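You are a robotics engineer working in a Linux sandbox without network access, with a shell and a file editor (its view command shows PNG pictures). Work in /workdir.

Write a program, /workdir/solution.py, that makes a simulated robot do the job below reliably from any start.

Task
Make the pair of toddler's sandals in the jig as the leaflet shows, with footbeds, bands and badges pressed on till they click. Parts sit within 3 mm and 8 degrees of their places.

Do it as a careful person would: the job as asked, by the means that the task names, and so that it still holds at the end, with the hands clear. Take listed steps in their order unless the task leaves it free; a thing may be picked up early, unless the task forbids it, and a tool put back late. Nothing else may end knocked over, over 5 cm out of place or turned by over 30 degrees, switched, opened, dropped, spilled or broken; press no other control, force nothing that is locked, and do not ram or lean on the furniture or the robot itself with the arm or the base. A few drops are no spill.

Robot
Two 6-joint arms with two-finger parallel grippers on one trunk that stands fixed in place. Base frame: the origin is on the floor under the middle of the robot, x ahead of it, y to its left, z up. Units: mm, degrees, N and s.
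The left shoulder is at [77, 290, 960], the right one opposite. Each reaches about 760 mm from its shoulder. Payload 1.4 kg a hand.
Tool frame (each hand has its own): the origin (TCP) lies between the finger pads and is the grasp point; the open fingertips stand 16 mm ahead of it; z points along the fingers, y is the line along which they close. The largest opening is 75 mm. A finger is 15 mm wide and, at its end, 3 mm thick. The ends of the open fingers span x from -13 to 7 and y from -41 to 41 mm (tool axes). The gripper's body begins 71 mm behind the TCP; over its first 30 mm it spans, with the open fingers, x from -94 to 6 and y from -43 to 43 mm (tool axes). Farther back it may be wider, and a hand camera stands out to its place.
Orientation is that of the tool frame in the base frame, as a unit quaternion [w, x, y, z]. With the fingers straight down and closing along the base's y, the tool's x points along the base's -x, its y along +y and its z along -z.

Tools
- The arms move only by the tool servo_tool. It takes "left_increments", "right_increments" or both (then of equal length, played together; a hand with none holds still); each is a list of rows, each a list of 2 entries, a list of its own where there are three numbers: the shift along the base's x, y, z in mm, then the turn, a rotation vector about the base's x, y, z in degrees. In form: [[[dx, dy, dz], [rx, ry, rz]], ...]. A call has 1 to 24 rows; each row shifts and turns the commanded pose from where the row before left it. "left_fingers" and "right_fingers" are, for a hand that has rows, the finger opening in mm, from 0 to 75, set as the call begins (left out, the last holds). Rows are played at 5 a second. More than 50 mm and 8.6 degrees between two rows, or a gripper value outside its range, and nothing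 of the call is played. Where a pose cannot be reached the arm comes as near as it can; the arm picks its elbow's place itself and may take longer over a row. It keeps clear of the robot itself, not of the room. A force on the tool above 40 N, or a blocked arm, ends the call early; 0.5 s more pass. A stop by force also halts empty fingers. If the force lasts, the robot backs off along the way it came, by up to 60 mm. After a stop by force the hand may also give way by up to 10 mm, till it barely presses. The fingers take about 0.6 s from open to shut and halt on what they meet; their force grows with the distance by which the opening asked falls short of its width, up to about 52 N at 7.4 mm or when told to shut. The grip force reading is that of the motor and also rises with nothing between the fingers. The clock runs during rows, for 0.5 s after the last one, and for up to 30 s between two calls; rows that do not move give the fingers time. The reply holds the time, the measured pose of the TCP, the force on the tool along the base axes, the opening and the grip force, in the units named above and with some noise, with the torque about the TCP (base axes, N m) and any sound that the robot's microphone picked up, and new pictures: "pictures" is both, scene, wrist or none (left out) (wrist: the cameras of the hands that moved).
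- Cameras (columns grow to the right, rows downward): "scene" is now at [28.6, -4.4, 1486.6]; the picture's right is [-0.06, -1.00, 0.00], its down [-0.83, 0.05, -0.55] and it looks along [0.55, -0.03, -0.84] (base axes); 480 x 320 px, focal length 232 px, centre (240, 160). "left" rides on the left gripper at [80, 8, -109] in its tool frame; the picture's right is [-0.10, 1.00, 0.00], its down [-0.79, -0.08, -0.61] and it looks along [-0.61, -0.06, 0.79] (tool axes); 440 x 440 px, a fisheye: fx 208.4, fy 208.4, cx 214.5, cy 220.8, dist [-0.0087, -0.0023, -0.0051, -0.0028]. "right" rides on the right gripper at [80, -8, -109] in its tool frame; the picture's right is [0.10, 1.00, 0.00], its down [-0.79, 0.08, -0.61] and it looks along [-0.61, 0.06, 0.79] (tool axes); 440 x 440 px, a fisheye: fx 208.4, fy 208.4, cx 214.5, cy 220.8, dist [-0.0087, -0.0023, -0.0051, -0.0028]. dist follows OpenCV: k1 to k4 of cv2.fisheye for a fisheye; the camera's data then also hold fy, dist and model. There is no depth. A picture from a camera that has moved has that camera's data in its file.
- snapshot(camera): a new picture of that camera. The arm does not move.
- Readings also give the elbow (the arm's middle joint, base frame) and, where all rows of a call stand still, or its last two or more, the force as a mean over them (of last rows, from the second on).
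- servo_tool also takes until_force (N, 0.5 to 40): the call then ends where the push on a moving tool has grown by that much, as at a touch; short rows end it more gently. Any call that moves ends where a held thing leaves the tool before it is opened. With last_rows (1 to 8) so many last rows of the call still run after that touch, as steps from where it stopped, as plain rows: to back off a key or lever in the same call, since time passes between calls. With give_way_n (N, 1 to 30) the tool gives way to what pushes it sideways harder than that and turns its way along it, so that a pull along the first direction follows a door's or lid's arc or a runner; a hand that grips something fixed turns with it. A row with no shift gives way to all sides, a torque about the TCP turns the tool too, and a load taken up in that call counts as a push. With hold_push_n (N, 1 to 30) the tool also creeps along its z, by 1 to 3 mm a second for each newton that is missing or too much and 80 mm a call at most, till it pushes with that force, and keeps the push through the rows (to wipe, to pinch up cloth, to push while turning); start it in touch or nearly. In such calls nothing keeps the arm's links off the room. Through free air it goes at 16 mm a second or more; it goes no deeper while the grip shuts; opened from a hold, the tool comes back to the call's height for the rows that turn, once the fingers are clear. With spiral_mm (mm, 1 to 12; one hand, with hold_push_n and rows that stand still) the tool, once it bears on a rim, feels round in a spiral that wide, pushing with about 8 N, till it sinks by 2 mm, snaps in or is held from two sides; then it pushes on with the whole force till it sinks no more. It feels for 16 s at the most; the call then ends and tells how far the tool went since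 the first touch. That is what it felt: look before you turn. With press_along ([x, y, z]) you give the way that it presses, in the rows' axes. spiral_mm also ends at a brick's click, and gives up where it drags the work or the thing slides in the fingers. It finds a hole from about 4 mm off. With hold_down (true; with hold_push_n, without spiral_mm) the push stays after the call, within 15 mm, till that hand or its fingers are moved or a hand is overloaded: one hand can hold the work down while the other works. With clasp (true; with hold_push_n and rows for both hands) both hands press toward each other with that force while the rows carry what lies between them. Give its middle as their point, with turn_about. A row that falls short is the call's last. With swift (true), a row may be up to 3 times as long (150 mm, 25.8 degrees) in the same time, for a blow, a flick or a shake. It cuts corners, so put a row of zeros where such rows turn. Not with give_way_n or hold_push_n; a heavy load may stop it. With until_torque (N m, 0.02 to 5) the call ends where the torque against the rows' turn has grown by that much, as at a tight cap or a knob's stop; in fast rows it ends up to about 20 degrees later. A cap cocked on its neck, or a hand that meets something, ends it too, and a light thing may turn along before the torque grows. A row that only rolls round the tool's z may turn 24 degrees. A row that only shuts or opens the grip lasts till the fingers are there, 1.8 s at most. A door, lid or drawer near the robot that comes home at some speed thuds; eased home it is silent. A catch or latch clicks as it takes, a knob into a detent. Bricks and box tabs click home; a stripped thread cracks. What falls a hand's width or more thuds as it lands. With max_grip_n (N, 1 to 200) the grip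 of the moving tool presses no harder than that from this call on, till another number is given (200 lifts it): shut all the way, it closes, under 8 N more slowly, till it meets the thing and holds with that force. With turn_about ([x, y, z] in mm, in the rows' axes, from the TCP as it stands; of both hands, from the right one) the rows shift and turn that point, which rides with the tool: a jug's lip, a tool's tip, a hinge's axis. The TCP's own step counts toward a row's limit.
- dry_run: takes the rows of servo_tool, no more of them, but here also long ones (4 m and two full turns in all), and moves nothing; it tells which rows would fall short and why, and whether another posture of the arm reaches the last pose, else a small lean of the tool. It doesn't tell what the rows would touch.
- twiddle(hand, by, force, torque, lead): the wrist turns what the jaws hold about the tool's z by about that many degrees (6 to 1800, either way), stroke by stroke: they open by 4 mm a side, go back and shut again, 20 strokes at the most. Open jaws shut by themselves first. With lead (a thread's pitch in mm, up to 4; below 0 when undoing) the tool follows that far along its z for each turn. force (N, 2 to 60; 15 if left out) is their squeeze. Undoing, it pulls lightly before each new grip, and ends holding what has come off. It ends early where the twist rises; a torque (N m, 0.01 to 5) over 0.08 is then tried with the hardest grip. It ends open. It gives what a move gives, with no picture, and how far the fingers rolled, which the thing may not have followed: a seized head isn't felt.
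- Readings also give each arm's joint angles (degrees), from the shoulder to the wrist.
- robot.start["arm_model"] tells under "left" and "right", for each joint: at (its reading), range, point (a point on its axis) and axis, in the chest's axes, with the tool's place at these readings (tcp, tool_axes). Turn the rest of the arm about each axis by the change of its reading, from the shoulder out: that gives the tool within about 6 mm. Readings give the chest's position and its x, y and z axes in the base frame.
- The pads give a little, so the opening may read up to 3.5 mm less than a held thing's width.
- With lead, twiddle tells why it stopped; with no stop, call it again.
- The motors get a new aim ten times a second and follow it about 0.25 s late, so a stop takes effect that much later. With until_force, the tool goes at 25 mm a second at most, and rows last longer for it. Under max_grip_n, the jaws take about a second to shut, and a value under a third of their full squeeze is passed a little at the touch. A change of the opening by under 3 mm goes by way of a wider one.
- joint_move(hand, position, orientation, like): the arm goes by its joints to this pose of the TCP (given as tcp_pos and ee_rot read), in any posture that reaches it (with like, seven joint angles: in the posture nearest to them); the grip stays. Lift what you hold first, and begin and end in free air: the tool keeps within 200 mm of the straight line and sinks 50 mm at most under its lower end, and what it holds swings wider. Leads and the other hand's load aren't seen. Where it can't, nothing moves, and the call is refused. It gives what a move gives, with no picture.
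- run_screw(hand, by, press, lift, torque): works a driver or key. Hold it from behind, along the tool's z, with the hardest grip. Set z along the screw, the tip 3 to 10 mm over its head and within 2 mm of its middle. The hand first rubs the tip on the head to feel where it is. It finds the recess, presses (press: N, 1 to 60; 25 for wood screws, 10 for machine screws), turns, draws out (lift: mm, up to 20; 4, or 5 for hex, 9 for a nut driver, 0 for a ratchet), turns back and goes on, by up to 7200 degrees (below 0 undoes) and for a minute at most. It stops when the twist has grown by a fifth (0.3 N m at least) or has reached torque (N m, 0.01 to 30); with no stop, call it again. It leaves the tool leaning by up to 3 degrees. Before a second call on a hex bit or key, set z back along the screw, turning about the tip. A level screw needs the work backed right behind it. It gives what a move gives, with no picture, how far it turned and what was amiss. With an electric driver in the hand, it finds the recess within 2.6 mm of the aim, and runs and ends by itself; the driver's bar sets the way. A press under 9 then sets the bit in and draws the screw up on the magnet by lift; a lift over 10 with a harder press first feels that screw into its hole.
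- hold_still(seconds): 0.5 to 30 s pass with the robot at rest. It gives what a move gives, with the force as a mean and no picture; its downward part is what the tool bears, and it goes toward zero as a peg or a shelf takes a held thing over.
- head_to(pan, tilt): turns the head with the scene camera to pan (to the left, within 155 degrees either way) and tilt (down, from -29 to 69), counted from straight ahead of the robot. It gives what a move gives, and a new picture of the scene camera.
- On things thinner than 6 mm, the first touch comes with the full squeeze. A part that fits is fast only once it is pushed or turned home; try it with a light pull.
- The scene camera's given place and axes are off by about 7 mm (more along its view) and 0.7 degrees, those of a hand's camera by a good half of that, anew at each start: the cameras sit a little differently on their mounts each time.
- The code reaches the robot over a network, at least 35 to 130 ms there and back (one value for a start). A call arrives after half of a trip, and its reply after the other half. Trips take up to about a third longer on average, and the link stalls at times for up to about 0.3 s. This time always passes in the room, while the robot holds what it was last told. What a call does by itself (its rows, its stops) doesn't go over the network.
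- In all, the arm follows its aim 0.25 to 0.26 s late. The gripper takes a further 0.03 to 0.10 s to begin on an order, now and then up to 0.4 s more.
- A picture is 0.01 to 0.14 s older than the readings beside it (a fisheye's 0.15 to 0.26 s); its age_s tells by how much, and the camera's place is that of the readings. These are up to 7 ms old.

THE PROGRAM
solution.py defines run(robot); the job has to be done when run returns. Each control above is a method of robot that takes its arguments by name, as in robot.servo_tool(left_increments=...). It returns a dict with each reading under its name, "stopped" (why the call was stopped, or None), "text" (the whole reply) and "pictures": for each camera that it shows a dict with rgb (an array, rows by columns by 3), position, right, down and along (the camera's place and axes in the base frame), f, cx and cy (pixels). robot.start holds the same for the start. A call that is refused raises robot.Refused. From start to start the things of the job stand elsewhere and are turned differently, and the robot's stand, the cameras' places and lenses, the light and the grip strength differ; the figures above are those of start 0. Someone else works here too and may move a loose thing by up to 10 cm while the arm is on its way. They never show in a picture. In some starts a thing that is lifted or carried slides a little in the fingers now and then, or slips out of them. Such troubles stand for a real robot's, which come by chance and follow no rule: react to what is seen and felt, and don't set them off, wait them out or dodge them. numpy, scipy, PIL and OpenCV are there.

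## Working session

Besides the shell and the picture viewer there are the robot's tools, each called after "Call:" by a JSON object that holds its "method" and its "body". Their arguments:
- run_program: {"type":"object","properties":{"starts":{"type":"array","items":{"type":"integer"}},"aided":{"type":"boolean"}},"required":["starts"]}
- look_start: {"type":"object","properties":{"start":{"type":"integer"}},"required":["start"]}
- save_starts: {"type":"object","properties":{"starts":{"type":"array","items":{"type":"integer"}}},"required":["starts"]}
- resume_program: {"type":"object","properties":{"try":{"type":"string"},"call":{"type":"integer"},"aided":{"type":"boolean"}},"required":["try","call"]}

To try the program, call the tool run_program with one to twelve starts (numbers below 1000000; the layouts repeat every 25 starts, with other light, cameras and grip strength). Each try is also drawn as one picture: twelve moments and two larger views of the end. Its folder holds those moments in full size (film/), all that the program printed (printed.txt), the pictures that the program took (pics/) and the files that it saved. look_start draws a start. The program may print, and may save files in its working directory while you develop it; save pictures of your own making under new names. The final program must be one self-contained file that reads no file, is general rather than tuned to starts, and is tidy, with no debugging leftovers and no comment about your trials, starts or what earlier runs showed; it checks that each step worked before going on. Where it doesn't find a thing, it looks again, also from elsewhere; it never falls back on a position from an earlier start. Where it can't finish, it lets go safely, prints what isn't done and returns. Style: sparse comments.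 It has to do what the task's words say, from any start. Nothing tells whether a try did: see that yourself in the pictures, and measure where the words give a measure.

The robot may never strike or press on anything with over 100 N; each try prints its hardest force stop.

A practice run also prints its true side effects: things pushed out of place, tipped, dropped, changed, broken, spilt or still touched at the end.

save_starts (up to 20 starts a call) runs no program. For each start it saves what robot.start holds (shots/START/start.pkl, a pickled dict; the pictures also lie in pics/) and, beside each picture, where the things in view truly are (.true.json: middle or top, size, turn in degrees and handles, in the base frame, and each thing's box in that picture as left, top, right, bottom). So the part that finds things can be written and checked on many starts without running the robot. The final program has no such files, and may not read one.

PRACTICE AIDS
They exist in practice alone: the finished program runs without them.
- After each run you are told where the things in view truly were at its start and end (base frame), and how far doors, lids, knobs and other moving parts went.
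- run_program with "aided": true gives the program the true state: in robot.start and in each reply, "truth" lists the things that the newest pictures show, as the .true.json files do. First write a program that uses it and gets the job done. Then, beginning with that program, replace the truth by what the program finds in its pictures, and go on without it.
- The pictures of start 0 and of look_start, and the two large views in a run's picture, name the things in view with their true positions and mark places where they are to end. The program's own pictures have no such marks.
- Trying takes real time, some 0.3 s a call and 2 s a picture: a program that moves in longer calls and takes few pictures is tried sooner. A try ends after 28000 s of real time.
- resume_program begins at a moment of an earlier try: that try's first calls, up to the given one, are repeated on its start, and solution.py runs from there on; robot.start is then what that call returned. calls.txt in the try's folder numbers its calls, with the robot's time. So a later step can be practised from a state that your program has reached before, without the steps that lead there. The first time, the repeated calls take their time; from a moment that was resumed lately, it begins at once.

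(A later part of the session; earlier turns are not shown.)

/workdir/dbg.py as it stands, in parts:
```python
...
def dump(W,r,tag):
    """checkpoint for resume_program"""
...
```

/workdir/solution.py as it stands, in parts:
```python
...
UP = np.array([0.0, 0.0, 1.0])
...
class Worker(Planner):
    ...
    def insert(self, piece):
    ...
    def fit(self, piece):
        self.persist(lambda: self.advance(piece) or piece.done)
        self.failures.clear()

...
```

```bash
cd /workdir; cat plantest.py; cat src/d_arm.py
```

```text
import sys; sys.path.insert(0,'/workdir')
from dbg import *
from tab import things
def world(s):
    st=pickle.load(open(f'/workdir/shots/{s}/start.pkl','rb'));W=Worker(Fake(st));T=things(s)
    b=[t['centre'] for t in T if 'star' in t['name']][0];J=at(b[0]+176,b[1]+30.6,740)
    v=st['pictures']['scene'];rgb=v['rgb']+1.0
    W.set_jig(J,View(v,np.median(rgb/rgb.sum(axis=2,keepdims=True),axis=(0,1))))
    x,y,a={3:(287,-21,0),6:(283,-128,-2),12:(264,18,1),15:(287,46,-1),17:(260,-27,3),20:(234,98,0),21:(266,40,-3),22:(271,21,1),0:(265,-27,3),16:(242,0,-3)}.get(s,(280,0,0));W.leaflet=J@at(x,y,0,a)
    W.obstacles[HOLDER]=J@at(-176,0,0);used=set()
    for p in W.pieces:
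        key=p.name.split()[-1]
        C=[t for t in T if key in t['name'] and (key!='band' or p.shape.colour in t['name'] and p.name.split()[1] in t['name']) and (key not in('sole','footbed') or p.name.split()[0] in t['name']) and (key!='badge' or p.name.split()[1] in t['name']) and id(t) not in used]
        if key=='module':C=[t for t in C if 'light' in t['name']]
        if not C:continue
        t=max(C,key=lambda t:p.side*t['centre'][1]);used.add(id(t))
        W.sight(p,at(*t['centre'][:2],740+p.shape.floor,t['yaw']+90)@pose(-p.shape.middle*(1,1,0)))
    return W
if __name__=='__main__':
  for s in map(int,sys.argv[1:]):
    W=world(s);t0=time.time();out=[];worst=0
    for p in W.pieces:
        if p.base is not None:
          seq=[]
          for k in range(7):
            t=time.time()
            try:
              for W.margin in(5,2.5,1.2):
                plan=W.plan(p)
                room=not plan and W.plan_room(p)
                stroke=not(plan or room) and W.plan_drag(p)
                if plan or room or stroke:break
              else:raise Trouble()
              if W.margin<5:seq.append(f'M{W.margin}')
              if room:seq.append(f'room[{room[0].name}]');W.sight(room[0],room[3])
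              elif not plan:
                arm,G,way,end=stroke;G=inv(p.pose())@G;seq.append(f'drag{arm.name[0]}({size(way):.0f},lean{np.degrees(np.arccos(-G[2,2])):.0f})');W.sight(p,end)
              elif plan[2] is not None:seq.append(f'stage{plan[0].name[0]}{plan[1].lean}/{plan[1].width:.0f}({plan[2][0,3]:.0f},{plan[2][1,3]:.0f},{heading(plan[2]):.0f})');W.sight(p,plan[2])
              else:
                if seq or plan[1].lean>40:seq.append(f'{plan[0].name[0]}{plan[1].lean}')
                break
            except Trouble as e:seq.append('FAIL');break
            finally:worst=max(worst,time.time()-t)
          if seq:out.append(p.name+': '+' '.join(seq))
        p.locate(p.goal(),SEATED);p.done=True
    print(s,f'{time.time()-t0:.0f}s worst {worst:.0f}s',' | '.join(out),flush=True)
# ---------------------------------------------------------------- arms

STILL = np.zeros(6)
PLAY = 0.165
BODY_PATCH = np.s_[375:425, 190:250]
DETOURS = sorted(itertools.product(range(-200, 81, 10), range(-40, 41, 5)), key=lambda d: np.hypot(d[0], 2.5 * d[1]))
LOCAL_ERROR = (0.9, 0.9, 0.9, 0.2, 0.2, 0.2)


class Arm:
    """One arm: its readings, the model of where its tool truly is, and its moves."""

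    def __init__(self, robot, belief, name):
        self.robot, self.belief, self.name = robot, belief, name
        self.side = 1 if name == 'left' else -1
        self.pivot = EYE
        self.rest = hand_pose((270, 290, 1020), 0, 8) if self.side > 0 else hand_pose((230, -510, 1020), -45, 8)
        self.stand = belief.add((15, 15, 15, 1.2, 1.2, 2))
        self.zero = belief.add([2.2] * 6)
        self.sag = belief.add((0, 0.03, 0.03, 0.4, 0.4, 0), (0, 0.04, 0.04, 0.7, 0.7, 0))
        self.slack = belief.add([0.03], PLAY)
        self.local = belief.add(LOCAL_ERROR)
        self.mount = belief.add((3.1, 1.6, 3.7, 0.3, 0.3, 0.3))
        self.cells = np.r_[self.stand, self.zero, self.sag, self.slack, self.local]
        self.reading = self.held = self.holding = self.grasp = self.gripped = None
        self.trail, self.clicks, self.popped = 0.0, 0, False
        self.grey = 3 * robot.start['pictures'][name]['rgb'][BODY_PATCH].mean(axis=(0, 1))
        self.read(robot.start)

    def read(self, reply):
        w, x, y, z = reply[self.name + '_ee_rot']
        T = pose(reply[self.name + '_tcp_pos'], np.degrees(Rotation.from_quat([x, y, z, w]).as_rotvec()))
        q = joints_for(T, self.side)[0]
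        if self.reading is not None:
            moved = gap(self.reading, T)
            self.belief.fade(self.local, np.exp(-size(moved[:3]) / 300 - size(moved[3:]) / 60 - 0.01), LOCAL_ERROR)
            # The first joint has play: the link trails its motor.
            self.trail = np.clip(self.trail - (q[0] - self.q[0]) / PLAY, -1, 1)
        self.reply, self.reading, self.q = reply, T, q
        self.load = weight_torques(q, self.side)
        self.force = np.array(reply[self.name + '_force'])
        self.width = reply[self.name + '_width']

    def listen(self, reply):
        """Count the catches that are heard to take, less those that come undone."""
        sounds = str(reply.get('heard'))
        self.clicks += sounds.count('snap') + sounds.count('click') - sounds.count('pop')
        self.popped |= 'pop' in sounds

    def world(self, x):
        return nudge(self.pivot, x[self.stand]) @ inv(self.pivot)

    def tool(self, x=None):
        x = self.belief.x if x is None else x
        q = self.q + x[self.zero] + x[self.sag] * self.load
        q[:1] += x[self.slack] * self.trail
        return nudge(self.world(x) @ chain(q, self.side)[-1], x[self.local])

    def tips(self, x=None):
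        """The height of the fingertips."""
        return put(self.tool(x), TIP_CORNERS)[:, 2].min()

    def camera(self, x=None):
        x = self.belief.x if x is None else x
        return self.tool(x) @ nudge(MOUNT[self.side], x[self.mount])

    def bearing(self, point):
        return np.degrees(np.arctan2(point[1] - 300 * self.side, point[0] - 60))

    def posed(self, q):
        other = copy.copy(self)
        other.q, other.load = q, weight_torques(q, self.side)
        return other

    def joints(self, T):
        """The joint readings at which the tool truly is at T, and the span of the arm there."""
        x = self.belief.x
        q, span = joints_for(inv(self.world(x)) @ T, self.side)
        return q - x[self.zero] - x[self.sag] * weight_torques(q, self.side), span

    def follows(self, P, margin=2.0):
        """Whether a command is within the joints' ranges and clear of the robot's own platform."""
        q, span = joints_for(P, self.side)
        if span > 514 - margin or np.any((q < JOINT_RANGE[:, 0] + margin) | (q > JOINT_RANGE[:, 1] - margin)):
            return False
        x, y, z = put(P, hand_points(75)).T
        return not np.any((x < 166 + margin) & (np.abs(y) < 450) & (z < 858) | (np.hypot(x - 60, np.abs(y) - 300) < 82))

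    def reaches(self, T, margin=4.0):
        return joints_for(T, self.side)[1] < 545 and self.follows(self.command(T), margin)

    def doubt(self, T):
        """How much a picture taken at T would tell about the arm's errors."""
        J = self.belief.twists(self.posed(self.joints(T)[0]).camera, np.r_[self.stand, self.zero, self.sag, self.mount])
        J = np.vstack([J[:3] * 280, J[3:] + np.cross(J[:3].T, T[:3, 3]).T])
        return np.linalg.slogdet(np.eye(6) + J @ self.belief.P @ J.T)[1]

    def command(self, T):
        """The pose that the readings show while the tool truly is at T."""
        q = joints_for(T, self.side)[0]
        return chain(q, self.side)[-1] @ inv(self.posed(q).tool()) @ T

    def play(self, rows, width=None, **options):
        """Play rows of shifts and turns; returns why the robot stopped them, or None."""
        if width is not None:
            options[self.name + '_fingers'] = float(np.clip(width, 0, 75))
        for k in range(0, len(rows), 24):
            options[self.name + '_increments'] = [[row[:3].tolist(), row[3:].tolist()] for row in rows[k:k + 24]]
            try:
                reply = self.robot.servo_tool(**options)
            except self.robot.Refused as refusal:
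                raise Trouble(f'the {self.name} arm refused a move: {refusal}') from None
            self.read(reply)
            self.listen(reply)
            if reply['stopped'] or 'out of reach' in reply['text']:
                return reply['stopped'] or 'out of reach'
        return None

    def shift(self, step, pace=25.0, rest=2, **options):
        step = np.r_[step, np.zeros(6 - len(step))]
        count = int(max(size(step[:3]) / pace, size(step[3:]) / 7)) + 1
        return self.play([step / count] * count + [STILL] * rest, **options)

    def step_to(self, T):
        """The change of the command that brings the tool to T, play and the command's lead included."""
        now, goal = self.joints(self.tool())[0], self.joints(T)[0]
        if abs(goal[0] - now[0]) > 0.03:
            goal[0] += self.belief.x[self.slack][0] * (self.trail + np.sign(goal[0] - now[0]))
        return gap(chain(now, self.side)[-1], chain(goal, self.side)[-1])

    def move(self, T, **options):
        return self.shift(self.step_to(T), **options)

    def settle(self, T, within, point=(0, 0, 0)):
        """Creep until a point that rides on the tool is where it would be with the tool at T.

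        The joints stick and slip, so each small step lands a little differently.
        """
        for k in range(10):
            miss = put(T, point) - put(self.tool(), point)
            if max(size(miss[:2]), abs(miss[2]) / 2, size(gap(self.tool(), T)[3:]) / 1.3) < within * (1 + k / 10):
                return
            if size(miss) > 25 or self.shift(self.step_to(T) * (0.75 if size(miss) < 3 else 1)):
                raise Trouble(f'the {self.name} arm met something')

    def eased(self, T, rise, clear):
        """A pose near T at its safe height, leaned or drawn in or out till the arm can have it."""
        outward = unit(np.r_[T[:2, 3] - (60, 300 * self.side), 0])
        for shift, lean in DETOURS:
            P = nudge(T, np.r_[outward * shift, np.cross(outward, UP) * lean])
            P = lifted(P, rise(P))
            if self.reaches(P, 3) and clear(P):
                return P
        return lifted(T, rise(T))

    def travel(self, T, rise, clear, **options):
        """Up to the safe height, across in joint space, and down to T."""
        last = self.joints(T)[0]
        count = int(max(np.abs(last - self.q).max() / 3, size(gap(self.tool(), T)[:3]) / 10)) + 1
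        joints = np.linspace(self.q, last, count + 1)
        way = [self.eased(self.posed(q).tool(), rise, clear) for q in joints]
        heights = np.array([P[2, 3] for P in way])
        safe = ndimage.maximum_filter1d(heights, 5)
        safe[[0, -1]] = np.maximum(safe[[0, -1]], (self.tool()[2, 3], T[2, 3]))
        way = [lifted(P, more) for P, more in zip(way, safe - heights)]
        path = [self.reading] + [self.command(P) for P in way + [T]]
        steps = np.array([gap(A, B) for A, B in zip(path, path[1:])])
        # The big joints slow down before they stop, or the links would swing on and be thrown across the play.
        speed = (0.5 + 0.4 * np.abs(joints[1:] - last))[:, :3] * (1, 2, 2)
        turn = np.r_[0, (np.abs(np.diff(joints[:, :3], axis=0)) / speed).max(axis=1), 0]
        time = np.r_[0, np.cumsum(np.max([size(steps[:, :3]) / (20 if self.held else 40), size(steps[:, 3:]) / 8, turn], axis=0))]
        places = np.interp(np.linspace(0, time[-1], int(time[-1]) + 2), time, np.arange(len(path)))
        path = [nudge(path[k], steps[k] * (place - k)) for place in places for k in [min(int(place), len(steps) - 1)]]
        stopped = self.play([gap(A, B) for A, B in zip(path, path[1:])] + [STILL] * 2, **options)
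        if stopped or size(gap(self.tool(), T)[:3]) > 30:
            raise Trouble(f'the {self.name} arm did not get to its goal: {stopped or "it was held back"}')

    def emptied(self):
        """Whether the fingers have lost what they held."""
        return self.held is not None and self.width < self.holding - 7

    def feel_down(self, depth, stray=np.inf):
        """Sink slowly by at most that depth; returns whether the tool met something.

        The joints' friction can stop a move as well, so only a second stop at one height counts.
        """
        start, last, clicks = self.reading[:3, 3], np.inf, self.clicks
        for force in (6, 9, 9, 10, 11, 12):
            stopped = self.shift((0, 0, start[2] - depth - self.reading[2, 3]), pace=1.5, rest=0, until_force=force)
            if not stopped or self.emptied():
                return False
            if last - self.reading[2, 3] < 1.2 or self.clicks > clicks or size(self.reading[:2, 3] - start[:2]) > stray:
                break
            last = self.reading[2, 3]
        return True

    def push(self, force, rows=(STILL,) * 3, **options):
        """Keep pushing down with that force while the rows are played."""
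        self.play(rows, hold_push_n=force, press_along=[0, 0, -1], **options)

    def unload(self):
        for _ in range(5):
            if self.force[2] > 5:
                self.shift((0, 0, (self.force[2] - 2) / 2))

    def snapshot(self):
        reply = self.robot.snapshot(camera=self.name)
        self.listen(reply)
        picture = reply['pictures'][self.name]
        self.grey += picture['rgb'][BODY_PATCH].mean(axis=(0, 1))
        view = View(picture, self.grey)
        view.T = self.camera()
        return view

    def solids(self):
        T = self.tool()
        return [(prism, T) for prism in gripper_shape(self.width)]


def track(arm, view, parts, others=(), reaches=(6, 4, 3, 2, 2), fingers=False):
    """Fit the parts' edges to the view, update the belief and note the share found of each part."""
    belief = arm.belief
    prior, P = belief.x.copy(), belief.P
    camera = belief.twists(arm.camera, np.r_[arm.cells, arm.mount])
    items = [(part.shape.colour, 1.5 if part.shape.small else 0.25, part.pose, part.twists() - camera) for part in parts]
    if fingers:
        items.append(('dark', 0.2, arm.tool, belief.twists(arm.tool, arm.cells) - camera))
    gripper = gripper_shape(arm.width)
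    for k, reach in enumerate(reaches):
        view.T = arm.camera()
        if k % 2 == 0:
            solids = {p: (p.shape, p.pose()) for p in (*parts, *others) if p.shape is not PLATE}
            hand = [(prism, arm.tool()) for prism in gripper]
            edges = [visible_edges(view, part.shape, part.pose(), hand + [s for p, s in solids.items() if p is not part])
                     for part in parts] + [finger_edges(arm.width)] * fingers
        H, b, shares = np.zeros_like(P), np.zeros_like(prior), []
        for (colour, blur, where, J), found in zip(items, edges):
            info, pull, share = edge_terms(view, colour, blur, where(), found, reach)
            H += J.T @ info @ J
            b += J.T @ pull
            shares.append(share)
        after = np.linalg.solve(np.eye(len(P)) + P @ H, P)
        belief.x = prior + after @ (b + H @ (belief.x - prior))
    belief.P = (after + after.T) / 2
    view.T = arm.camera()
    for part, share, found in zip(parts, shares, edges):
        part.share, part.extent = share, found[-1].sum()
```

```bash
cd /workdir; cat sol_dev.py; cat exp.py; ls runs/041_start346/pics | head -80 | grep png | tr '\n' ' '
```

```text
import sys; sys.path.insert(0,'/workdir')
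from exp import *
@harness
def run(W,r):
    try:
        for p in W.pieces:
            if not p.done:dump(W,r,p.name);W.fit(p)
    except Trouble as e:print('GAVE UP',e)
    dump(W,r,'end');W.finish()
import sys; sys.path.insert(0,'/workdir')
from dbg import *
import traceback,contextlib,rec,re
def refresh(W):
    W.__dict__.setdefault('failures',[])
    for p in W.fixed:p.share=None
    W.fixed[1].shape,W.fixed[2].shape=rim_shape(1),rim_shape(-1)
    for a in W.arms:a.__dict__.setdefault('popped',False)
    for T in (PLATE,):W.fixed[0].shape=T
    for p,q in zip(W.pieces,parts_list(Belief(),W.fixed[0])):
        for k,v in vars(q).items():
            if k in('shape','seat','entry','grasps','pads','hooks','clicks') or not hasattr(p,k):setattr(p,k,v)
def harness(body):
  def run(robot):
    r=Logged(robot)
    with open('out.txt','w',buffering=1) as f,contextlib.redirect_stdout(f):
      try:
        print('began',time.strftime('%H:%M:%S'),os.getcwd())
        rec.install(core,'cases.pk',lambda:r.n+r.base)
        if robot.start.get('time_s',1)>0:
            start=re.search(r'start(\d+)',os.getcwd())[1]
            path,*at_=[l for l in open('/workdir/resume.txt') if f'start{start}/' in l][0].split();r.base=int(path[-8:-4]);W=load('/workdir/'+path,r);r.base=int(at_[0]) if at_ else r.base;print('== checkpoint',r.base);refresh(W);at_ and [a.read(r.start) for a in W.arms]
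            if len(at_)>1:
                p=next(p for p in W.pieces if not p.done);p.lose();p.last_seen=np.array(at_[1:],float)
                W.busy=max(W.arms,key=lambda a:size(a.tool()[:3,3]-a.rest[:3,3]))
        else:
            W=Worker(r);W.prepare()
        body(W,r)
      except Exception:traceback.print_exc(file=f)
      finally:r.save();print('ended',time.strftime('%H:%M:%S'),'cpu',time.process_time())
  return run
000_left.png 000_right.png 000_scene.png 004_scene.png 010_right.png 013_right.png 016_right.png 018_right.png 021_right.png 024_right.png 030_left.png 033_left.png 036_left.png 038_left.png 041_left.png 043_left.png 046_left.png 048_left.png 051_left.png 053_left.png 057_right.png 060_right.png 062_right.png 065_right.png 069_left.png 071_left.png 078_left.png 080_left.png 086_left.png 094_left.png 098_left.png 1000_left.png 1002_left.png 1008_left.png 1016_left.png 1018_left.png 1023_left.png 1025_left.png 1032_left.png 1036_left.png 
```

View /workdir/runs/041_start346/film.png

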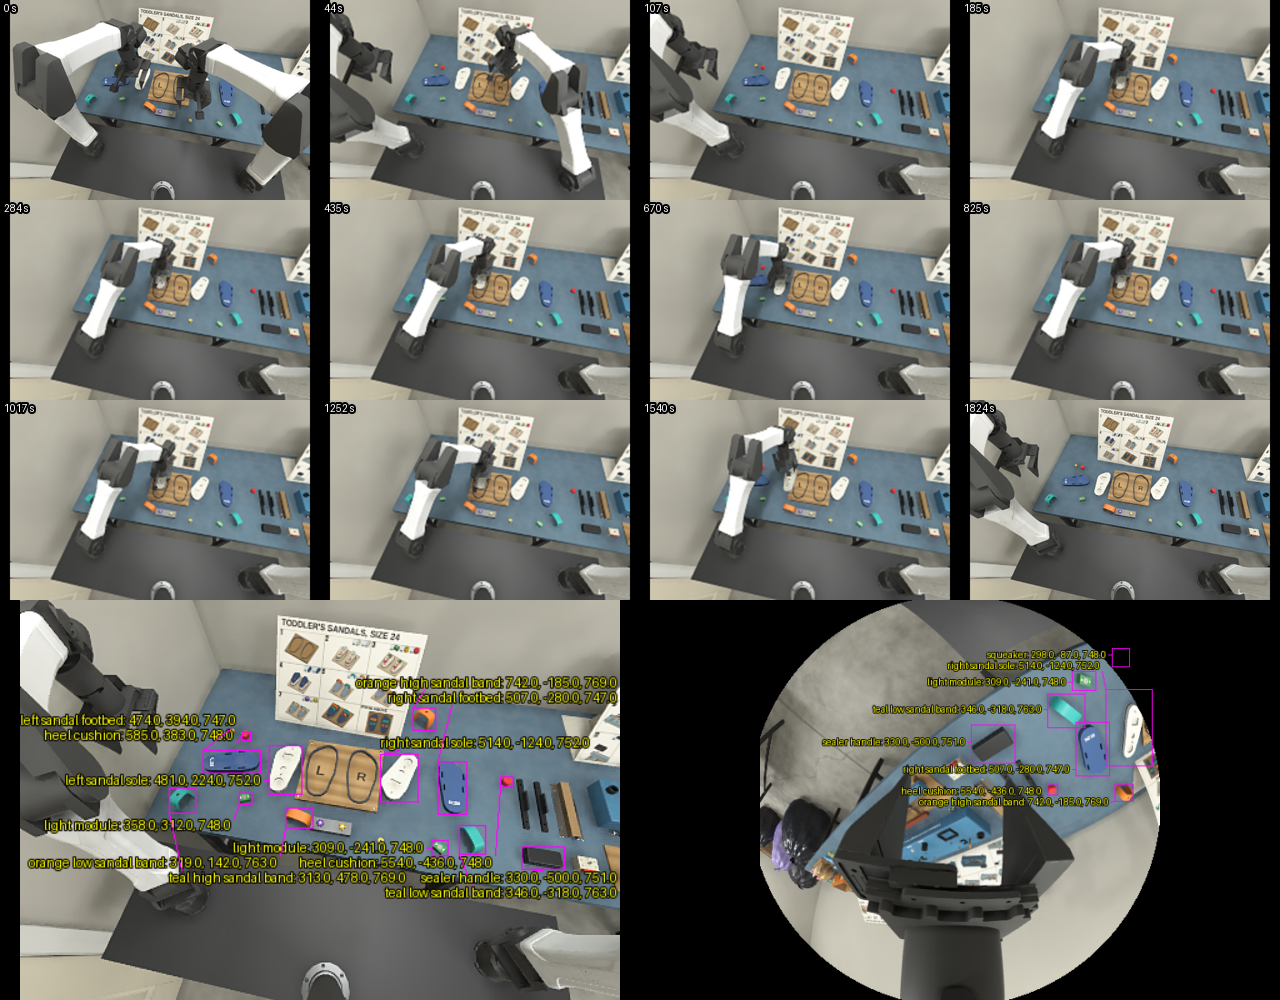

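View /workdir/runs/041_start348/film.png

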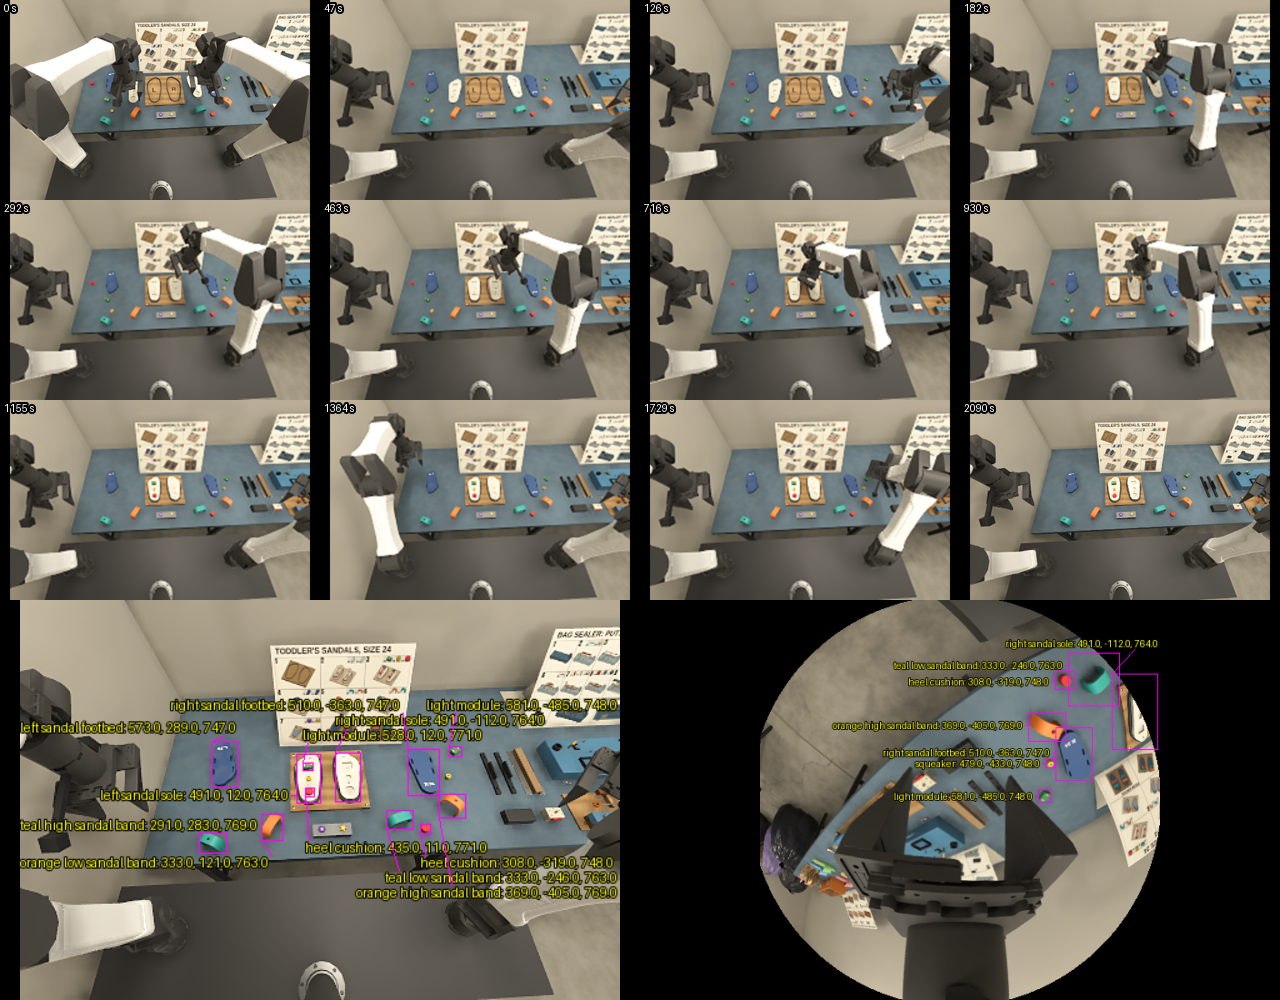

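```bash
cd /workdir && cat > sol_first.py <<'E'
import sys; sys.path.insert(0,'/workdir')
from exp import *
@harness
def run(W,r):
    core.ATTEMPTS=2
    try:
        for p in W.pieces[:2]:
            if not p.done:dump(W,r,p.name);W.fit(p)
    except Trouble as e:print('GAVE UP',e)
    dump(W,r,'end')
E
cp sol_first.py solution.py; cat dbg.py; cat src/c_vision.py
```

```text
import sys,pickle,time
sys.path.insert(0,'/workdir')
import core
from core import *
from PIL import Image
np.set_printoptions(precision=2,suppress=True,linewidth=190)
def tile(ims,cols,out='/workdir/v/a.png'):
    h=max(i.shape[0] for i in ims);w=max(i.shape[1] for i in ims)
    W=np.zeros((h*((len(ims)+cols-1)//cols),w*min(cols,len(ims)),3),np.uint8)
    for k,i in enumerate(ims): W[(k//cols)*h:(k//cols)*h+i.shape[0],(k%cols)*w:(k%cols)*w+i.shape[1]]=i
    Image.fromarray(W).save(out)
def overlay(arm,view,parts,k=2,fingers=False,others=()):
    im=cv2.resize(np.uint8(np.clip(view.image,0,255)),None,fx=k,fy=k,interpolation=cv2.INTER_CUBIC)
    E=[(p.shape.colour,p.pose(),visible_edges(view,p.shape,p.pose(),arm.solids()+[(o.shape,o.pose()) for o in (*parts,*others) if o is not p and o.name!='jig'])) for p in parts]
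    if fingers:E.append(('dark',arm.tool(),finger_edges(arm.width)))
    for c,T,(P,D,O,S,W) in E:
        if len(P)<2:continue
        uv,n=view.normals(put(T,P),D@T[:3,:3].T,O@T[:3,:3].T);d,f=view.seek_edges(uv,n,2,c,S)
        for u,nn,dd,ff in zip(uv,n,d,f):
            a=((u+.5)*k-.5)*8
            cv2.circle(im,tuple(np.int32(a)),7,(0,255,0) if ff else (255,0,255),-1,cv2.LINE_AA,3)
            if ff and abs(dd)>.35:cv2.line(im,tuple(np.int32(a)),tuple(np.int32(a+nn*dd*k*8*3)),(255,0,0),1,cv2.LINE_AA,3)
    return im[::-1,::-1]
class Fake:
    def __init__(s,start):s.start=start
    def snapshot(s,camera):return s.start
class Logged:
    """wraps the robot, keeps every call"""
    cap=1100
    def __init__(s,r):s.base=0;s.r=r;s.start=r.start;s.Refused=r.Refused;s.n=0;s.f=open('log.pk','wb');pickle.dump(('start',{},r.start),s.f)
    def __getattr__(s,n):
        def f(**k):
            if s.n>s.cap:raise EOFError('dev cap')
            o=getattr(s.r,n)(**k);s.n+=1;pickle.dump((n,k,o),s.f);s.f.flush()
            ex=[l for l in o['text'].split('\n') if not l.startswith(('left_','right_','time_s','chest','head pan','left joints allow','right joints allow','pictures','stops so'))]
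            if ex and n!='snapshot':print("   #",s.n+s.base,*[e.replace('the force on the tool changed by as much as was asked','force').split('; the commanded')[0][:300] for e in ex])
            return o
        return f
    def save(s):s.f.close()
def truth_of(o):
    return {(t['name'],tuple(t['centre'])):t for t in o.get('truth',[])}
def report(B,start):
    sys.path.insert(0,'/workdir');from tab import things
    T=things(start%25);b=[t['centre'] for t in T if 'star' in t['name']][0];J=at(b[0]+176,b[1]+30.6,740)
    for p in B.pieces:
        if p.base is None:print(p.name,'NOT FOUND');continue
        M=J@inv(B.jig)@p.pose();c=put(M,p.shape.middle);key=p.name.split()[-1]
        C=[t for t in T if key in t['name'] and (key!='band' or p.shape.colour in t['name'] and p.name.split()[1] in t['name']) and (key not in('sole','footbed') or p.name.split()[0] in t['name']) and (key!='badge' or p.name.split()[1] in t['name'])]
        if not C:print(p.name,c,'no truth');continue
        t=min(C,key=lambda t:size(c-t['centre']));print(f'{p.name:20s} {p.score:.2f}',c-t['centre'],round(wrap(heading(M)-t['yaw']-90,p.shape.period or 1),1))
class Replay:
    def __init__(s,L):s.L=L;s.start=L[0][2];s.i=0;s.Refused=RuntimeError
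    def __getattr__(s,n):
        def f(**k):
            s.i+=1
            if s.i>=len(s.L):raise EOFError
            assert s.L[s.i][0]==n,(s.i,n,s.L[s.i][0]);return s.L[s.i][2]
        return f
import io,os,glob
def dump(W,r,tag):
    """checkpoint for resume_program"""
    class P(pickle.Pickler):
        def persistent_id(s,o):
            if o is r:return 'robot'
            for n in ('NEXT_JOB','PLATE','HOLDER','LEAFLET','MODULE','SQUEAKER','CUSHION','EYE'):
                if o is getattr(core,n):return n
    n=r.n+r.base
    with open(f'ck_{n:04d}.pkl','wb') as f:P(f).dump(W)
    print(f'== checkpoint {n} {tag}')
def load(path,r):
    class U(pickle.Unpickler):
        def persistent_load(s,k):return r if k=='robot' else getattr(core,k)
    return U(open(path,'rb')).load()
def wire(view,items,k=4,half=70,centre=None):
    im=cv2.resize(np.uint8(np.clip(view.image,0,255)),None,fx=k,fy=k,interpolation=cv2.INTER_CUBIC)
    for P,c in items:
        for u in view.project(P):
            if np.all(np.abs(u)<1000):cv2.circle(im,tuple(np.int32(((u+.5)*k-.5)*8)),6,c,-1,cv2.LINE_AA,3)
    im=im[::-1,::-1];c=np.int32((439-view.project(centre))*k) if centre is not None else np.array([222,225])*k
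    c=np.clip(c,half*k,(440-half)*k)
    return np.ascontiguousarray(im[c[1]-half*k:c[1]+half*k,c[0]-half*k:c[0]+half*k])
def scene_wire(W,arm,view,k=4,half=70):
    items=[(put(arm.tool(),finger_edges(arm.width)[0]),(0,255,255))]
    for p in W.known()+W.fixed:
        if size(p.centre()-arm.tool()[:3,3])<170:
            E=visible_edges(view,p.shape,p.pose(),arm.solids()+[(o.shape,o.pose()) for o in W.known() if o is not p])
            if len(E[0]):items.append((put(p.pose(),E[0]),(255,255,0) if p.holder else (255,0,255)))
    return wire(view,items,k,half)
def read_log(run):
    import re
    d=glob.glob(f'/workdir/runs/{run}*' if '_' not in run else f'/workdir/runs/{run}'.replace('_','_start') if 'start' not in run else f'/workdir/runs/{run}')[0]
    if os.path.exists(d+'/log.pkl'):L=pickle.load(open(d+'/log.pkl','rb'))
    else:
        L=[];f=open(d+'/log.pk','rb')
        try:
            while 1:L.append(pickle.load(f))
        except (EOFError,pickle.UnpicklingError):pass
    read_log.dir=d
    return L,int(re.search(r'checkpoint (\d+)',open(d+'/out.txt').read())[1]) if L[0][2].get('time_s',1)>0 else 0
def replay(run,ck,until,show=(),k=4,half=70,cols=3,step=None):
    """re-run the present code on a log from a checkpoint; overlays at the listed calls"""
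    import re
    L,base=read_log(run);d=read_log.dir
    ims=[];last={}
    class R(Replay):
        def __getattr__(s,n):
            f=Replay.__getattr__(s,n)
            def g(**kw):
                if s.i+base in show and last:
                    im=scene_wire(W,last['arm'],last['view'],k,half);cv2.putText(im,str(s.i+base),(4,18),0,.6,(255,255,0),2);ims.append(im)
                if s.i+base>=until:raise EOFError
                return f(**kw)
            return g
    r=R(L);r.i=ck-base
    W=load(f'{d}/ck_{ck:04d}.pkl',r) if ck else Worker(r)
    snap=Arm.snapshot
    def spy(a):
        v=snap(a);last.update(arm=a,view=v);return v
    Arm.snapshot=spy
    try:
        if step:step(W)
        else:
            if not ck:W.prepare()
            for p in W.pieces:
                if not p.done:W.fit(p)
    except EOFError:pass
    finally:Arm.snapshot=snap
    if ims:tile(ims,cols)
    return W,last,L,base
def true_state(W,o,start_truth):
    """compare beliefs with the truth in a reply"""
    if not o.get('truth') or W.jig is None:return {}
    b=[t['centre'] for t in start_truth if 'star' in t['name']]
    if not b:return {}
    J=at(b[0][0]+176,b[0][1]+30.6,740)@inv(W.jig);out={}
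    for p in W.known():
        key=p.name.split()[-1]
        C=[t for t in o['truth'] if key in t['name'] and (key!='band' or p.shape.colour in t['name'] and p.name.split()[1] in t['name']) and (key not in('sole','footbed') or p.name.split()[0] in t['name']) and (key!='badge' or p.name.split()[1] in t['name']) and (key!='module' or 'light' in t['name'])]
        if not C:continue
        M=J@p.pose();c=put(M,p.shape.middle);t=min(C,key=lambda t:size(c-t['centre']))
        out[p]=f"err {np.round(c-t['centre'],1)} yaw {wrap(heading(M)-t['yaw']-90,p.shape.period or 1):.0f} tilt {np.degrees(np.arccos(min(M[2,2],1))):.0f}/{t['tilt']} z {t['centre'][2]:.0f}"
    return out
def spy_truth(get):
    """print the true error after each fit; get() gives the worker and the start's truth"""
    snap=Arm.snapshot;last={}
    def spy(a):
        r=a.robot;f=r.snapshot
        class R:
            def snapshot(s,**k):last['o']=f(**k);return last['o']
        a.robot=R()
        try:return snap(a)
        finally:a.robot=r
    Arm.snapshot=spy
    for name in('refit','confirm'):
        def wrapf(g):
            def h(W,arm,view,piece,*a,**k):
                try:return g(W,arm,view,piece,*a,**k)
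                finally:
                    t=true_state(W,last['o'],get()).get(piece)
                    if t:print('      TRUE',t)
            return h
        setattr(Bench,name,wrapf(getattr(Bench,name)))
# ---------------------------------------------------------------- pictures

# hue, its half width, least and greatest saturation
COLOURS = {'teal': (150, 13, 0.13, 1), 'green': (106, 22, 0.07, 1), 'blue': (197, 12.5, 0.1, 1),
           'purple': (238, 24, 0.09, 1), 'red': (-36, 16, 0.14, 1), 'orange': (-8, 10, 0.25, 1),
           'yellow': (23, 11, 0.15, 1), 'wood': (3, 14, 0.09, 0.42), 'table': (178, 22, 0.03, 0.22)}


def sample(image, pixels):
    grid = np.float32(pixels).reshape(-1, pixels.shape[-2], 2)
    values = cv2.remap(image, grid[..., 0], grid[..., 1], cv2.INTER_LINEAR)
    return values.reshape(pixels.shape[:-1] + image.shape[2:])


class View:
    """A picture with its lens, its colours balanced on a known grey."""

    def __init__(self, picture, grey):
        self.focal = np.array([picture['f'], picture.get('fy', picture['f'])])
        self.centre = np.array([picture['cx'], picture['cy']])
        self.dist = picture.get('dist')
        self.T = from_axes(picture['right'], picture['down'], picture['along'], picture['position'])
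        self.image = cv2.GaussianBlur(np.float32(picture['rgb'] * grey.mean() / grey), (0, 0), 0.6)
        r, g, b = cv2.GaussianBlur(self.image, (0, 0), 0.6).transpose(2, 0, 1)
        warm, green = (r - b) / (r + g + b + 15), (2 * g - r - b) / (r + g + b + 15) / 1.73
        self.hue, self.saturation = np.degrees(np.arctan2(green, warm)), np.hypot(warm, green)
        self.light = self.image[..., 1]
        self.glare = ramp(cv2.GaussianBlur(np.float32(picture['rgb'][..., 0]), (0, 0), 0.8), 235, 253)
        self.maps = {}
        table = self.light[self.like('table') > 0.9]
        self.level = np.percentile(table, 65) if len(table) > 2000 else 105.0

    def like(self, colour):
        """How much each pixel looks like a colour, from 0 to 1."""
        if colour not in self.maps:
            if colour == 'white':
                like = ramp(self.image.min(axis=2), min(self.level, 200), min(1.35 * self.level, 232))
                like *= ramp(self.saturation, 0.1, 0.06)
            elif colour == 'rim':
                like = ramp(self.image[..., 0] / self.level, 1.5, 1.0) * ramp(self.saturation, 0.16, 0.09)
            elif colour == 'dark':
                like = ramp(self.image.max(axis=2) / self.level, 1.15, 0.85) * ramp(self.saturation, 0.11, 0.05)
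            else:
                hue, width, low, high = COLOURS[colour]
                # Where the red channel clips, a colour is paler and more yellow.
                spill = 6 * self.glare * (colour == 'orange')
                hue, width, low = hue + 7 * self.glare + spill, width + spill, low * (1 - 0.32 * self.glare)
                like = (ramp(np.abs(wrap(self.hue - hue)), width + 3, width - 3) * ramp(self.light, 8, 20)
                        * ramp(self.saturation, 0.75 * low, 1.25 * low) * ramp(self.saturation, 1.1 * high, 0.9 * high))
            self.maps[colour] = np.float32(like)
        return self.maps[colour]

    def stretch(self, angle):
        return 1 + angle ** 2 * np.polyval(self.dist[::-1], np.minimum(angle, 1.4) ** 2)

    def project(self, points):
        X = put(inv(self.T), points)
        off = size(X[..., :2]) + 1e-9
        angle = np.arctan2(off, X[..., 2])
        return X[..., :2] * (angle * self.stretch(angle) / off)[..., None] * self.focal + self.centre

    def rays(self, pixels):
        m = (np.asarray(pixels, float) - self.centre) / self.focal
        if self.dist is None:
            return unit(np.concatenate([m, np.ones_like(m[..., :1])], axis=-1)) @ self.T[:3, :3].T
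        angle = size(m)
        for _ in range(5):
            angle = size(m) / self.stretch(angle)
        X = np.concatenate([unit(m) * np.sin(angle)[..., None], np.cos(angle)[..., None]], axis=-1)
        return X @ self.T[:3, :3].T

    def on_level(self, pixels, z):
        rays = self.rays(pixels)
        return self.T[:3, 3] + rays * ((z - self.T[2, 3]) / np.minimum(rays[..., 2], -1e-3))[..., None]

    def shows(self, pixels, margin=8):
        inside = np.all((pixels > margin) & (pixels < np.array(self.light.shape[::-1]) - 1 - margin), axis=-1)
        return inside if self.dist is None else inside & (size(pixels - self.centre) < 226 - margin)

    def blobs(self, colour, ignore=()):
        mask = cv2.morphologyEx(np.uint8(self.like(colour) > 0.5), cv2.MORPH_CLOSE, np.ones((3, 3)))
        if colour == 'orange':
            # A sheen bleaches a stripe across a band.
            mask |= cv2.morphologyEx(mask, cv2.MORPH_CLOSE, np.ones((13, 13))) & (np.abs(self.hue) < 25) & (self.light > self.level)
        mask[mask > 0] = ~hidden(self.T[:3, 3], self.rays(np.argwhere(mask)[:, ::-1]), np.inf, ignore)
        count, labels, stats, _ = cv2.connectedComponentsWithStats(mask)
        for k in range(1, count):
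            if stats[k, cv2.CC_STAT_AREA] >= 12:
                blob = np.uint8(labels == k)
                if colour in ('green', 'red'):
                    cv2.fillConvexPoly(blob, cv2.convexHull(cv2.findNonZero(blob)), 1)
                yield blob > 0 if colour in ('teal', 'orange') else ndimage.binary_fill_holes(blob)

    def normals(self, points, directions, outward_hint):
        pixels = self.project(points)
        along = unit(self.project(points + 0.05 * directions) - pixels)
        normals = np.c_[-along[:, 1], along[:, 0]]
        return pixels, normals * np.sign(dot(normals, self.project(points + 0.05 * outward_hint) - pixels))[:, None]

    def seek_edges(self, pixels, normals, reach, colour, by_shade):
        """Along each normal, the nearest clear step from the colour to another (or from light to dark)."""
        t = np.arange(-reach - 3, reach + 3.01, 0.5)
        line = pixels[:, None] + normals[:, None] * t[:, None]
        side = np.c_[-normals[:, 1], normals[:, 0]][:, None]
        rgb = sum(sample(self.image, line + k * side) for k in (-1, 0, 1)) / 3
        like, table = (sum(sample(self.like(c), line + k * side) for k in (-1, 0, 1)) / 3 for c in (colour, 'table'))
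        step = size(rgb[:, 8:-4] - rgb[:, 4:-8])
        inner, outer = rgb[:, 2:-10, 1], rgb[:, 10:-2, 1]
        shade = ramp((inner - outer) / (inner + 5), 0, 0.16)
        fits = np.where(by_shade[:, None], shade * like[:, 1:-11], like[:, 1:-11] - like[:, 11:-1])
        if colour == 'wood':
            fits *= table[:, 12:]
        elif colour not in ('rim', 'dark'):
            # Shadow and gloss take a face's colour away; there any clear edge will do.
            plain = ramp(step / (np.minimum(inner, outer) + 15), 0.08, 0.16) * (1 - like[:, 11:-1])
            fits = np.maximum(fits, 0.36 * np.where(by_shade[:, None], shade, plain) * (1 - table[:, 1:-11] * table[:, 11:-1]))
        peak = np.zeros(step.shape, bool)
        peak[:, 1:-1] = (step[:, 1:-1] >= step[:, :-2]) & (step[:, 1:-1] > step[:, 2:])
        score = np.where(peak & (fits > 0.3), fits * np.sqrt(step) * np.exp(-0.5 * (t[6:-6] / reach) ** 2), 0)
        rows, best = np.arange(len(pixels)), np.clip(score.argmax(axis=1), 1, step.shape[1] - 2)
        a, b, c = (step[rows, best + k] for k in (-1, 0, 1))
        return t[6:-6][best] + 0.25 * (a - c) / np.minimum(a - 2 * b + c, -1e-6), score[rows, best] > 0


def hidden(eye, rays, limit, solids):
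    mask = np.zeros(len(rays), bool)
    for solid, T in solids:
        mask |= solid.blocks(T, eye, rays, limit)
    return mask


def visible_edges(view, shape, T, solids):
    """Edge samples of a shape at T that the view shows clear of the other solids."""
    eye, rows = put(inv(T), view.T[:3, 3]), shape.samples
    rays = rows[:, :3] - eye
    top, wall = dot(rows[:, 6:9], rays) < 0, dot(rows[:, 9:12], rays) < 0
    wall_pixels = -dot(rows[:, 9:12], rays) * shape.height * view.focal[0] / dot(rays, rays)
    inner = top & ((rows[:, 12] == MARK) | ((rows[:, 12] == CREASE) & (wall_pixels > 4)))
    keep = inner | ((top != wall) & (rows[:, 12] != MARK))
    if shape.small:
        # A top face that is seen edge-on mirrors what lies behind it.
        keep &= (rows[:, 8] < 0.99) | (np.abs(unit(rays)[:, 2]) > 0.22)
    rows, rays, inner = rows[keep], rays[keep], inner[keep]
    out = unit(np.cross(rows[:, 3:6], rays))
    out *= np.sign(dot(out, rows[:, 9:12] + rows[:, 6:9] * ~inner[:, None]))[:, None]
    R, eye = T[:3, :3].T, view.T[:3, 3]
    points, rays, out, directions = put(T, rows[:, :3]), rays @ R, out @ R, rows[:, 3:6] @ R
    pixel = size(rays) / view.focal[0]
    aside = out * pixel[:, None]
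    keep = view.shows(view.project(points)) & (size(rays) < np.where((rows[:, 12] == MARK) | (shape.colour == 'rim'), 230, 520))
    keep &= inner | ~(shape.blocks(T, eye, rays + 1.2 * aside) | shape.blocks(T, eye, rays + 3 * aside))
    for k in (-3, 3):
        keep[keep] = ~hidden(eye, (rays + k * aside)[keep], 0.97, solids)
    length = rows[:, 13] * size(np.cross(directions, unit(rays))) / pixel
    weight = np.minimum(length / 2.5, 1) * np.where(rows[:, 12] == MARK, 0.3, 1)
    return rows[keep, :3], rows[keep, 3:6], out[keep] @ R.T, inner[keep], weight[keep]


def finger_edges(width):
    rows = []
    for a, b in zip(FINGER, FINGER[1:]):
        for side in (1, -1):
            ends = (np.array([a, b]) + (0, width / 2, 0)) * (1, side, 1)
            middle = np.array([0, side * (width / 2 + 5), -22])
            rows += [np.r_[p, unit(ends[1] - ends[0]), unit(p - middle)] for p in spread(*ends, 2.5)]
    rows = np.array(rows)
    return rows[:, :3], rows[:, 3:6], rows[:, 6:], np.zeros(len(rows), bool), np.ones(len(rows))


def climb(score, start, moves, steps):
    """Pattern search for the highest score."""
    best, p = score(start), start
    for step in steps:
        for move in np.vstack([np.diag(moves), -np.diag(moves)]) * step:
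            trial = score(p + move)
            if trial > best:
                best, p = trial, p + move
    return best, p


def overlap(a, b):
    return (a & b).sum() / max((a | b).sum(), 1)


class Silhouette:
    """A colour blob on a coarse grid, less what the hand hides, and how far each ray gets among the things."""

    def __init__(self, view, blob, hand, things=()):
        x, y, w, h = cv2.boundingRect(np.uint8(blob))
        pad, stride = max(w, h) // 2 + 4, max(1, max(w, h) // 26)
        grid = np.mgrid[x - pad:x + w + pad:stride, y - pad:y + h + pad:stride].reshape(2, -1).T
        grid, self.eye = grid[view.shows(grid, 2)], view.T[:3, 3]
        self.view, self.tone = view, np.median(view.image[blob].max(axis=1))
        self.grid = grid[~hidden(self.eye, view.rays(grid), np.inf, hand)]
        self.rays, self.seen = view.rays(self.grid), blob[self.grid[:, 1], self.grid[:, 0]]
        self.depth = np.full(len(self.rays), 2048.0)
        for step in 2.0 ** np.arange(10, -2, -1):
            self.depth -= step * hidden(self.eye, self.rays, self.depth - step, things)

    def cover(self, shape, T):
        return shape.blocks(T, self.eye, self.rays, self.depth)

    def spotted(self, T):
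        """How well the white middle or else the black peg of a badge at T shows."""
        top = put(inv(T), self.eye)[2] > 10
        points = put(T, np.c_[circle(0, 0, 2, 8), np.full(8, 15.5 if top else 1.5)])
        rgb = sample(self.view.image, self.view.project(points)) / self.tone
        return np.mean(ramp(rgb.min(axis=1), 0.55, 0.95) if top else ramp(rgb.max(axis=1), 0.65, 0.4))

    def line(self, mask):
        return self.eye, unit(self.rays[mask].mean(axis=0))


def match_blob(view, blob, shape, floor, solids):
    """Best overlap of a colour blob with a shape that stands on a level, and the pose that gives it."""
    look, level = Silhouette(view, blob, solids), floor + shape.middle[2] - shape.corners[:, 2].min()
    if look.seen.sum() < 8:
        return 0.0, EYE

    def placed(p):
        return at(p[0], p[1], level, p[2]) @ pose(-shape.middle)

    def centre(mask):
        return view.on_level(look.grid[mask].mean(axis=0), level)[:2]

    def score(p):
        return overlap(look.cover(shape, placed(p)), look.seen)

    guesses = [np.r_[centre(look.seen), yaw] for yaw in range(0, shape.period or 1, 15)]
    for p in guesses * 2:
        mask = look.cover(shape, placed(p))
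        if mask.any():
            p[:2] += centre(look.seen) - centre(mask)
    moves = (shape.radius / 80 + 0.2, shape.radius / 80 + 0.2, bool(shape.period))
    best, p = max((climb(score, p, moves, (4, 4, 4, 2, 2, 1, 1)) for p in sorted(guesses, key=score)[-2:]),
                  key=lambda item: item[0])
    return best, placed(p)


def meeting(lines):
    """Where lines of sight meet; for a single one, a little above the bench."""
    A = np.diag([0, 0, 0.004])
    b = A @ (0, 0, TABLE + 20)
    for eye, ray in lines:
        off_ray = np.eye(3) - np.outer(ray, ray)
        A, b = A + off_ray, b + off_ray @ eye
    return np.linalg.solve(A, b)


def match_views(looks, shape, tilts, floor, resting):
    """Best overlap of silhouettes from several sides with a shape, and the pose that gives it.

    A resting shape lies on the floor at one of the tilts; else they are only first guesses.
    """
    def placed(T):
        T = T @ pose(-shape.middle)
        sunk = floor - put(T, shape.corners)[:, 2].min()
        return lifted(T, sunk if resting else max(sunk - 1, 0))

    def score(T):
        T = placed(T)
        match = np.mean([overlap(look.cover(shape, T), look.seen) for look in looks])
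        return 0.75 * match + 0.25 * np.mean([look.spotted(T) for look in looks]) if shape.floor else match

    def refined(T):
        moves = [shape.radius / 80 + 0.15] * 3 + [1.5 * (any(tilts) and not resting)] * 2 + [1.5]
        best, p = climb(lambda p: score(nudge(T, p)), np.zeros(6), moves, (5, 5, 5, 3, 3, 3, 2, 2, 1, 1, 1))
        return best, placed(nudge(T, p))

    middle = meeting([look.line(look.seen) for look in looks])
    guesses = [at(*middle, yaw) @ pose(turn=(0, tilt, 0)) @ at(0, 0, 0, shape.period * quarter / 4)
               for yaw in range(0, 360, 20) for tilt in tilts for quarter in range(4 if tilt and shape.period else 1)]
    for T in guesses:
        masks = [look.cover(shape, placed(T)) for look in looks]
        if all(mask.any() for mask in masks):
            T[:3, 3] += middle - meeting(map(Silhouette.line, looks, masks))
    return max(map(refined, sorted(guesses, key=score)[-2 * len(tilts):]), key=lambda item: item[0])


def upside_down(views, shape, T):
    """Whether the spot in the middle of a piece's top shows on the face that T takes for its bottom."""
    votes, ring = 0.0, circle(0, 0, shape.corners[:, 0].max() - 2.2, 12)
    for view, (z, sign) in itertools.product(views, ((shape.height, 1), (0, -1))):
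        facing = sign * unit(view.T[:3, 3] - T[:3, 3]) @ T[:3, 2]
        middle, around = (sample(view.image, view.project(put(T, np.c_[points, np.full(len(points), z)])))
                          for points in (circle(0, 0, 1, 6), ring))
        around = np.median(around, axis=0)
        votes += sign * max(facing - 0.15, 0) * np.clip(size(middle - around).max() / size(around) - 0.15, -0.1, 0.1)
    return votes < 0


# ---------------------------------------------------------------- estimation

class Belief:
    """Mean and covariance of all unknowns."""

    def __init__(self):
        self.x, self.P = np.zeros(0), np.zeros((0, 0))

    def add(self, sigma, mean=0.0):
        cells = np.arange(len(sigma)) + len(self.x)
        self.x, self.P = np.pad(self.x, (0, len(sigma))), np.pad(self.P, (0, len(sigma)))
        self.reset(cells, sigma, mean)
        return cells

    def reset(self, cells, sigma, mean=0.0):
        self.fade(cells, 0.0, sigma)
        self.x[cells] = mean

    def fade(self, cells, keep, sigma):
        """Let the cells drift towards fresh noise of that size."""
        self.x[cells] *= keep
        self.P[cells] *= keep
        self.P[:, cells] *= keep
        self.loosen(cells, np.multiply(sigma, np.sqrt(1 - keep ** 2)))

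    def save(self):
        return self.x.copy(), self.P.copy()

    def restore(self, saved):
        self.x, self.P = saved[0].copy(), saved[1].copy()

    def loosen(self, cells, sigma):
        """Add noise: a sigma for each cell, or rows that are ways in which the cells move together."""
        ways = np.diag(sigma) if np.ndim(sigma) == 1 else sigma
        self.P[np.ix_(cells, cells)] += ways.T @ ways

    def measure(self, function, sigma):
        """Take in that the function of the unknowns is zero."""
        value = function(self.x)
        slope = np.array([function(self.x + 1e-4 * e) - value for e in np.eye(len(self.x))]) / 1e-4
        gain = self.P @ slope / (slope @ self.P @ slope + sigma ** 2)
        self.x, self.P = self.x - gain * value, self.P - np.outer(gain, slope @ self.P)

    def twists(self, function, cells):
        """Derivative of a pose by the cells, as twists (turn, shift) about the world's origin."""
        back, J = inv(function(self.x)), np.zeros((6, len(self.x)))
        for cell in cells:
            x = self.x.copy()
            x[cell] += 1e-4
            D = function(x) @ back
            J[:, cell] = np.r_[D[2, 1], D[0, 2], D[1, 0], D[:3, 3]] / 1e-4
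        return J


class Part:
    """A thing with a pose in the world or, while held, in a hand."""

    def __init__(self, belief, name, shape, T=None):
        self.belief, self.name, self.shape, self.base = belief, name, shape, T
        self.cells = belief.add(np.zeros(6))
        self.holder = self.share = self.extent = None
        self.done = False

    def locate(self, T, sigma, holder=None):
        self.base, self.holder, self.share = T, holder, None
        self.belief.reset(self.cells, sigma)

    def local(self, x=None):
        pivot = PINCH if self.holder else self.base[:3, 3]
        return nudge(pose(pivot), (self.belief.x if x is None else x)[self.cells]) @ pose(-pivot) @ self.base

    def pose(self, x=None):
        return self.holder.tool(x) @ self.local(x) if self.holder else self.local(x)

    def centre(self):
        return put(self.pose(), self.shape.middle)

    def twists(self):
        return self.belief.twists(self.pose, np.r_[self.cells, self.holder.cells] if self.holder else self.cells)


def edge_terms(view, colour, blur, T, edges, reach):
    """Information about a thing's twist from its edges, and the share of them found in place."""
    points, directions, out, by_shade, weight = edges
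    if len(points) < 4:
        return np.zeros((6, 6)), np.zeros(6), None
    points = put(T, points)
    pixels, normals = view.normals(points, directions @ T[:3, :3].T, out @ T[:3, :3].T)
    offset, found = view.seek_edges(pixels, normals, reach, colour, by_shade)
    slope = np.stack([dot(view.project(points + 0.01 * e) - pixels, normals) / 0.01 for e in np.eye(3)], axis=1)
    # The last two unknowns take up how much blur widens outlines and shaded edges.
    A = np.c_[np.cross(points, slope), slope, ~by_shade, by_shade]
    trust = weight * found / (1 + (offset / max(0.6, reach / 4)) ** 2) / (0.3 + 0.08 * reach) ** 2
    trust /= (1 + (size(points - view.T[:3, 3]) / 260) ** 4) * (6 if colour == 'rim' else 1)
    H, b = A.T @ (A * trust[:, None]), A.T @ (trust * offset)
    share = H[:6, 6:] @ np.linalg.inv(H[6:, 6:] + np.diag([1 / blur ** 2, 10.0]))
    agree = weight @ (found & (np.abs(offset) < 1.3)) / weight.sum() if weight.sum() > 5 else None
    return H[:6, :6] - share @ H[6:, :6], b[:6] - share @ b[6:], agree
```

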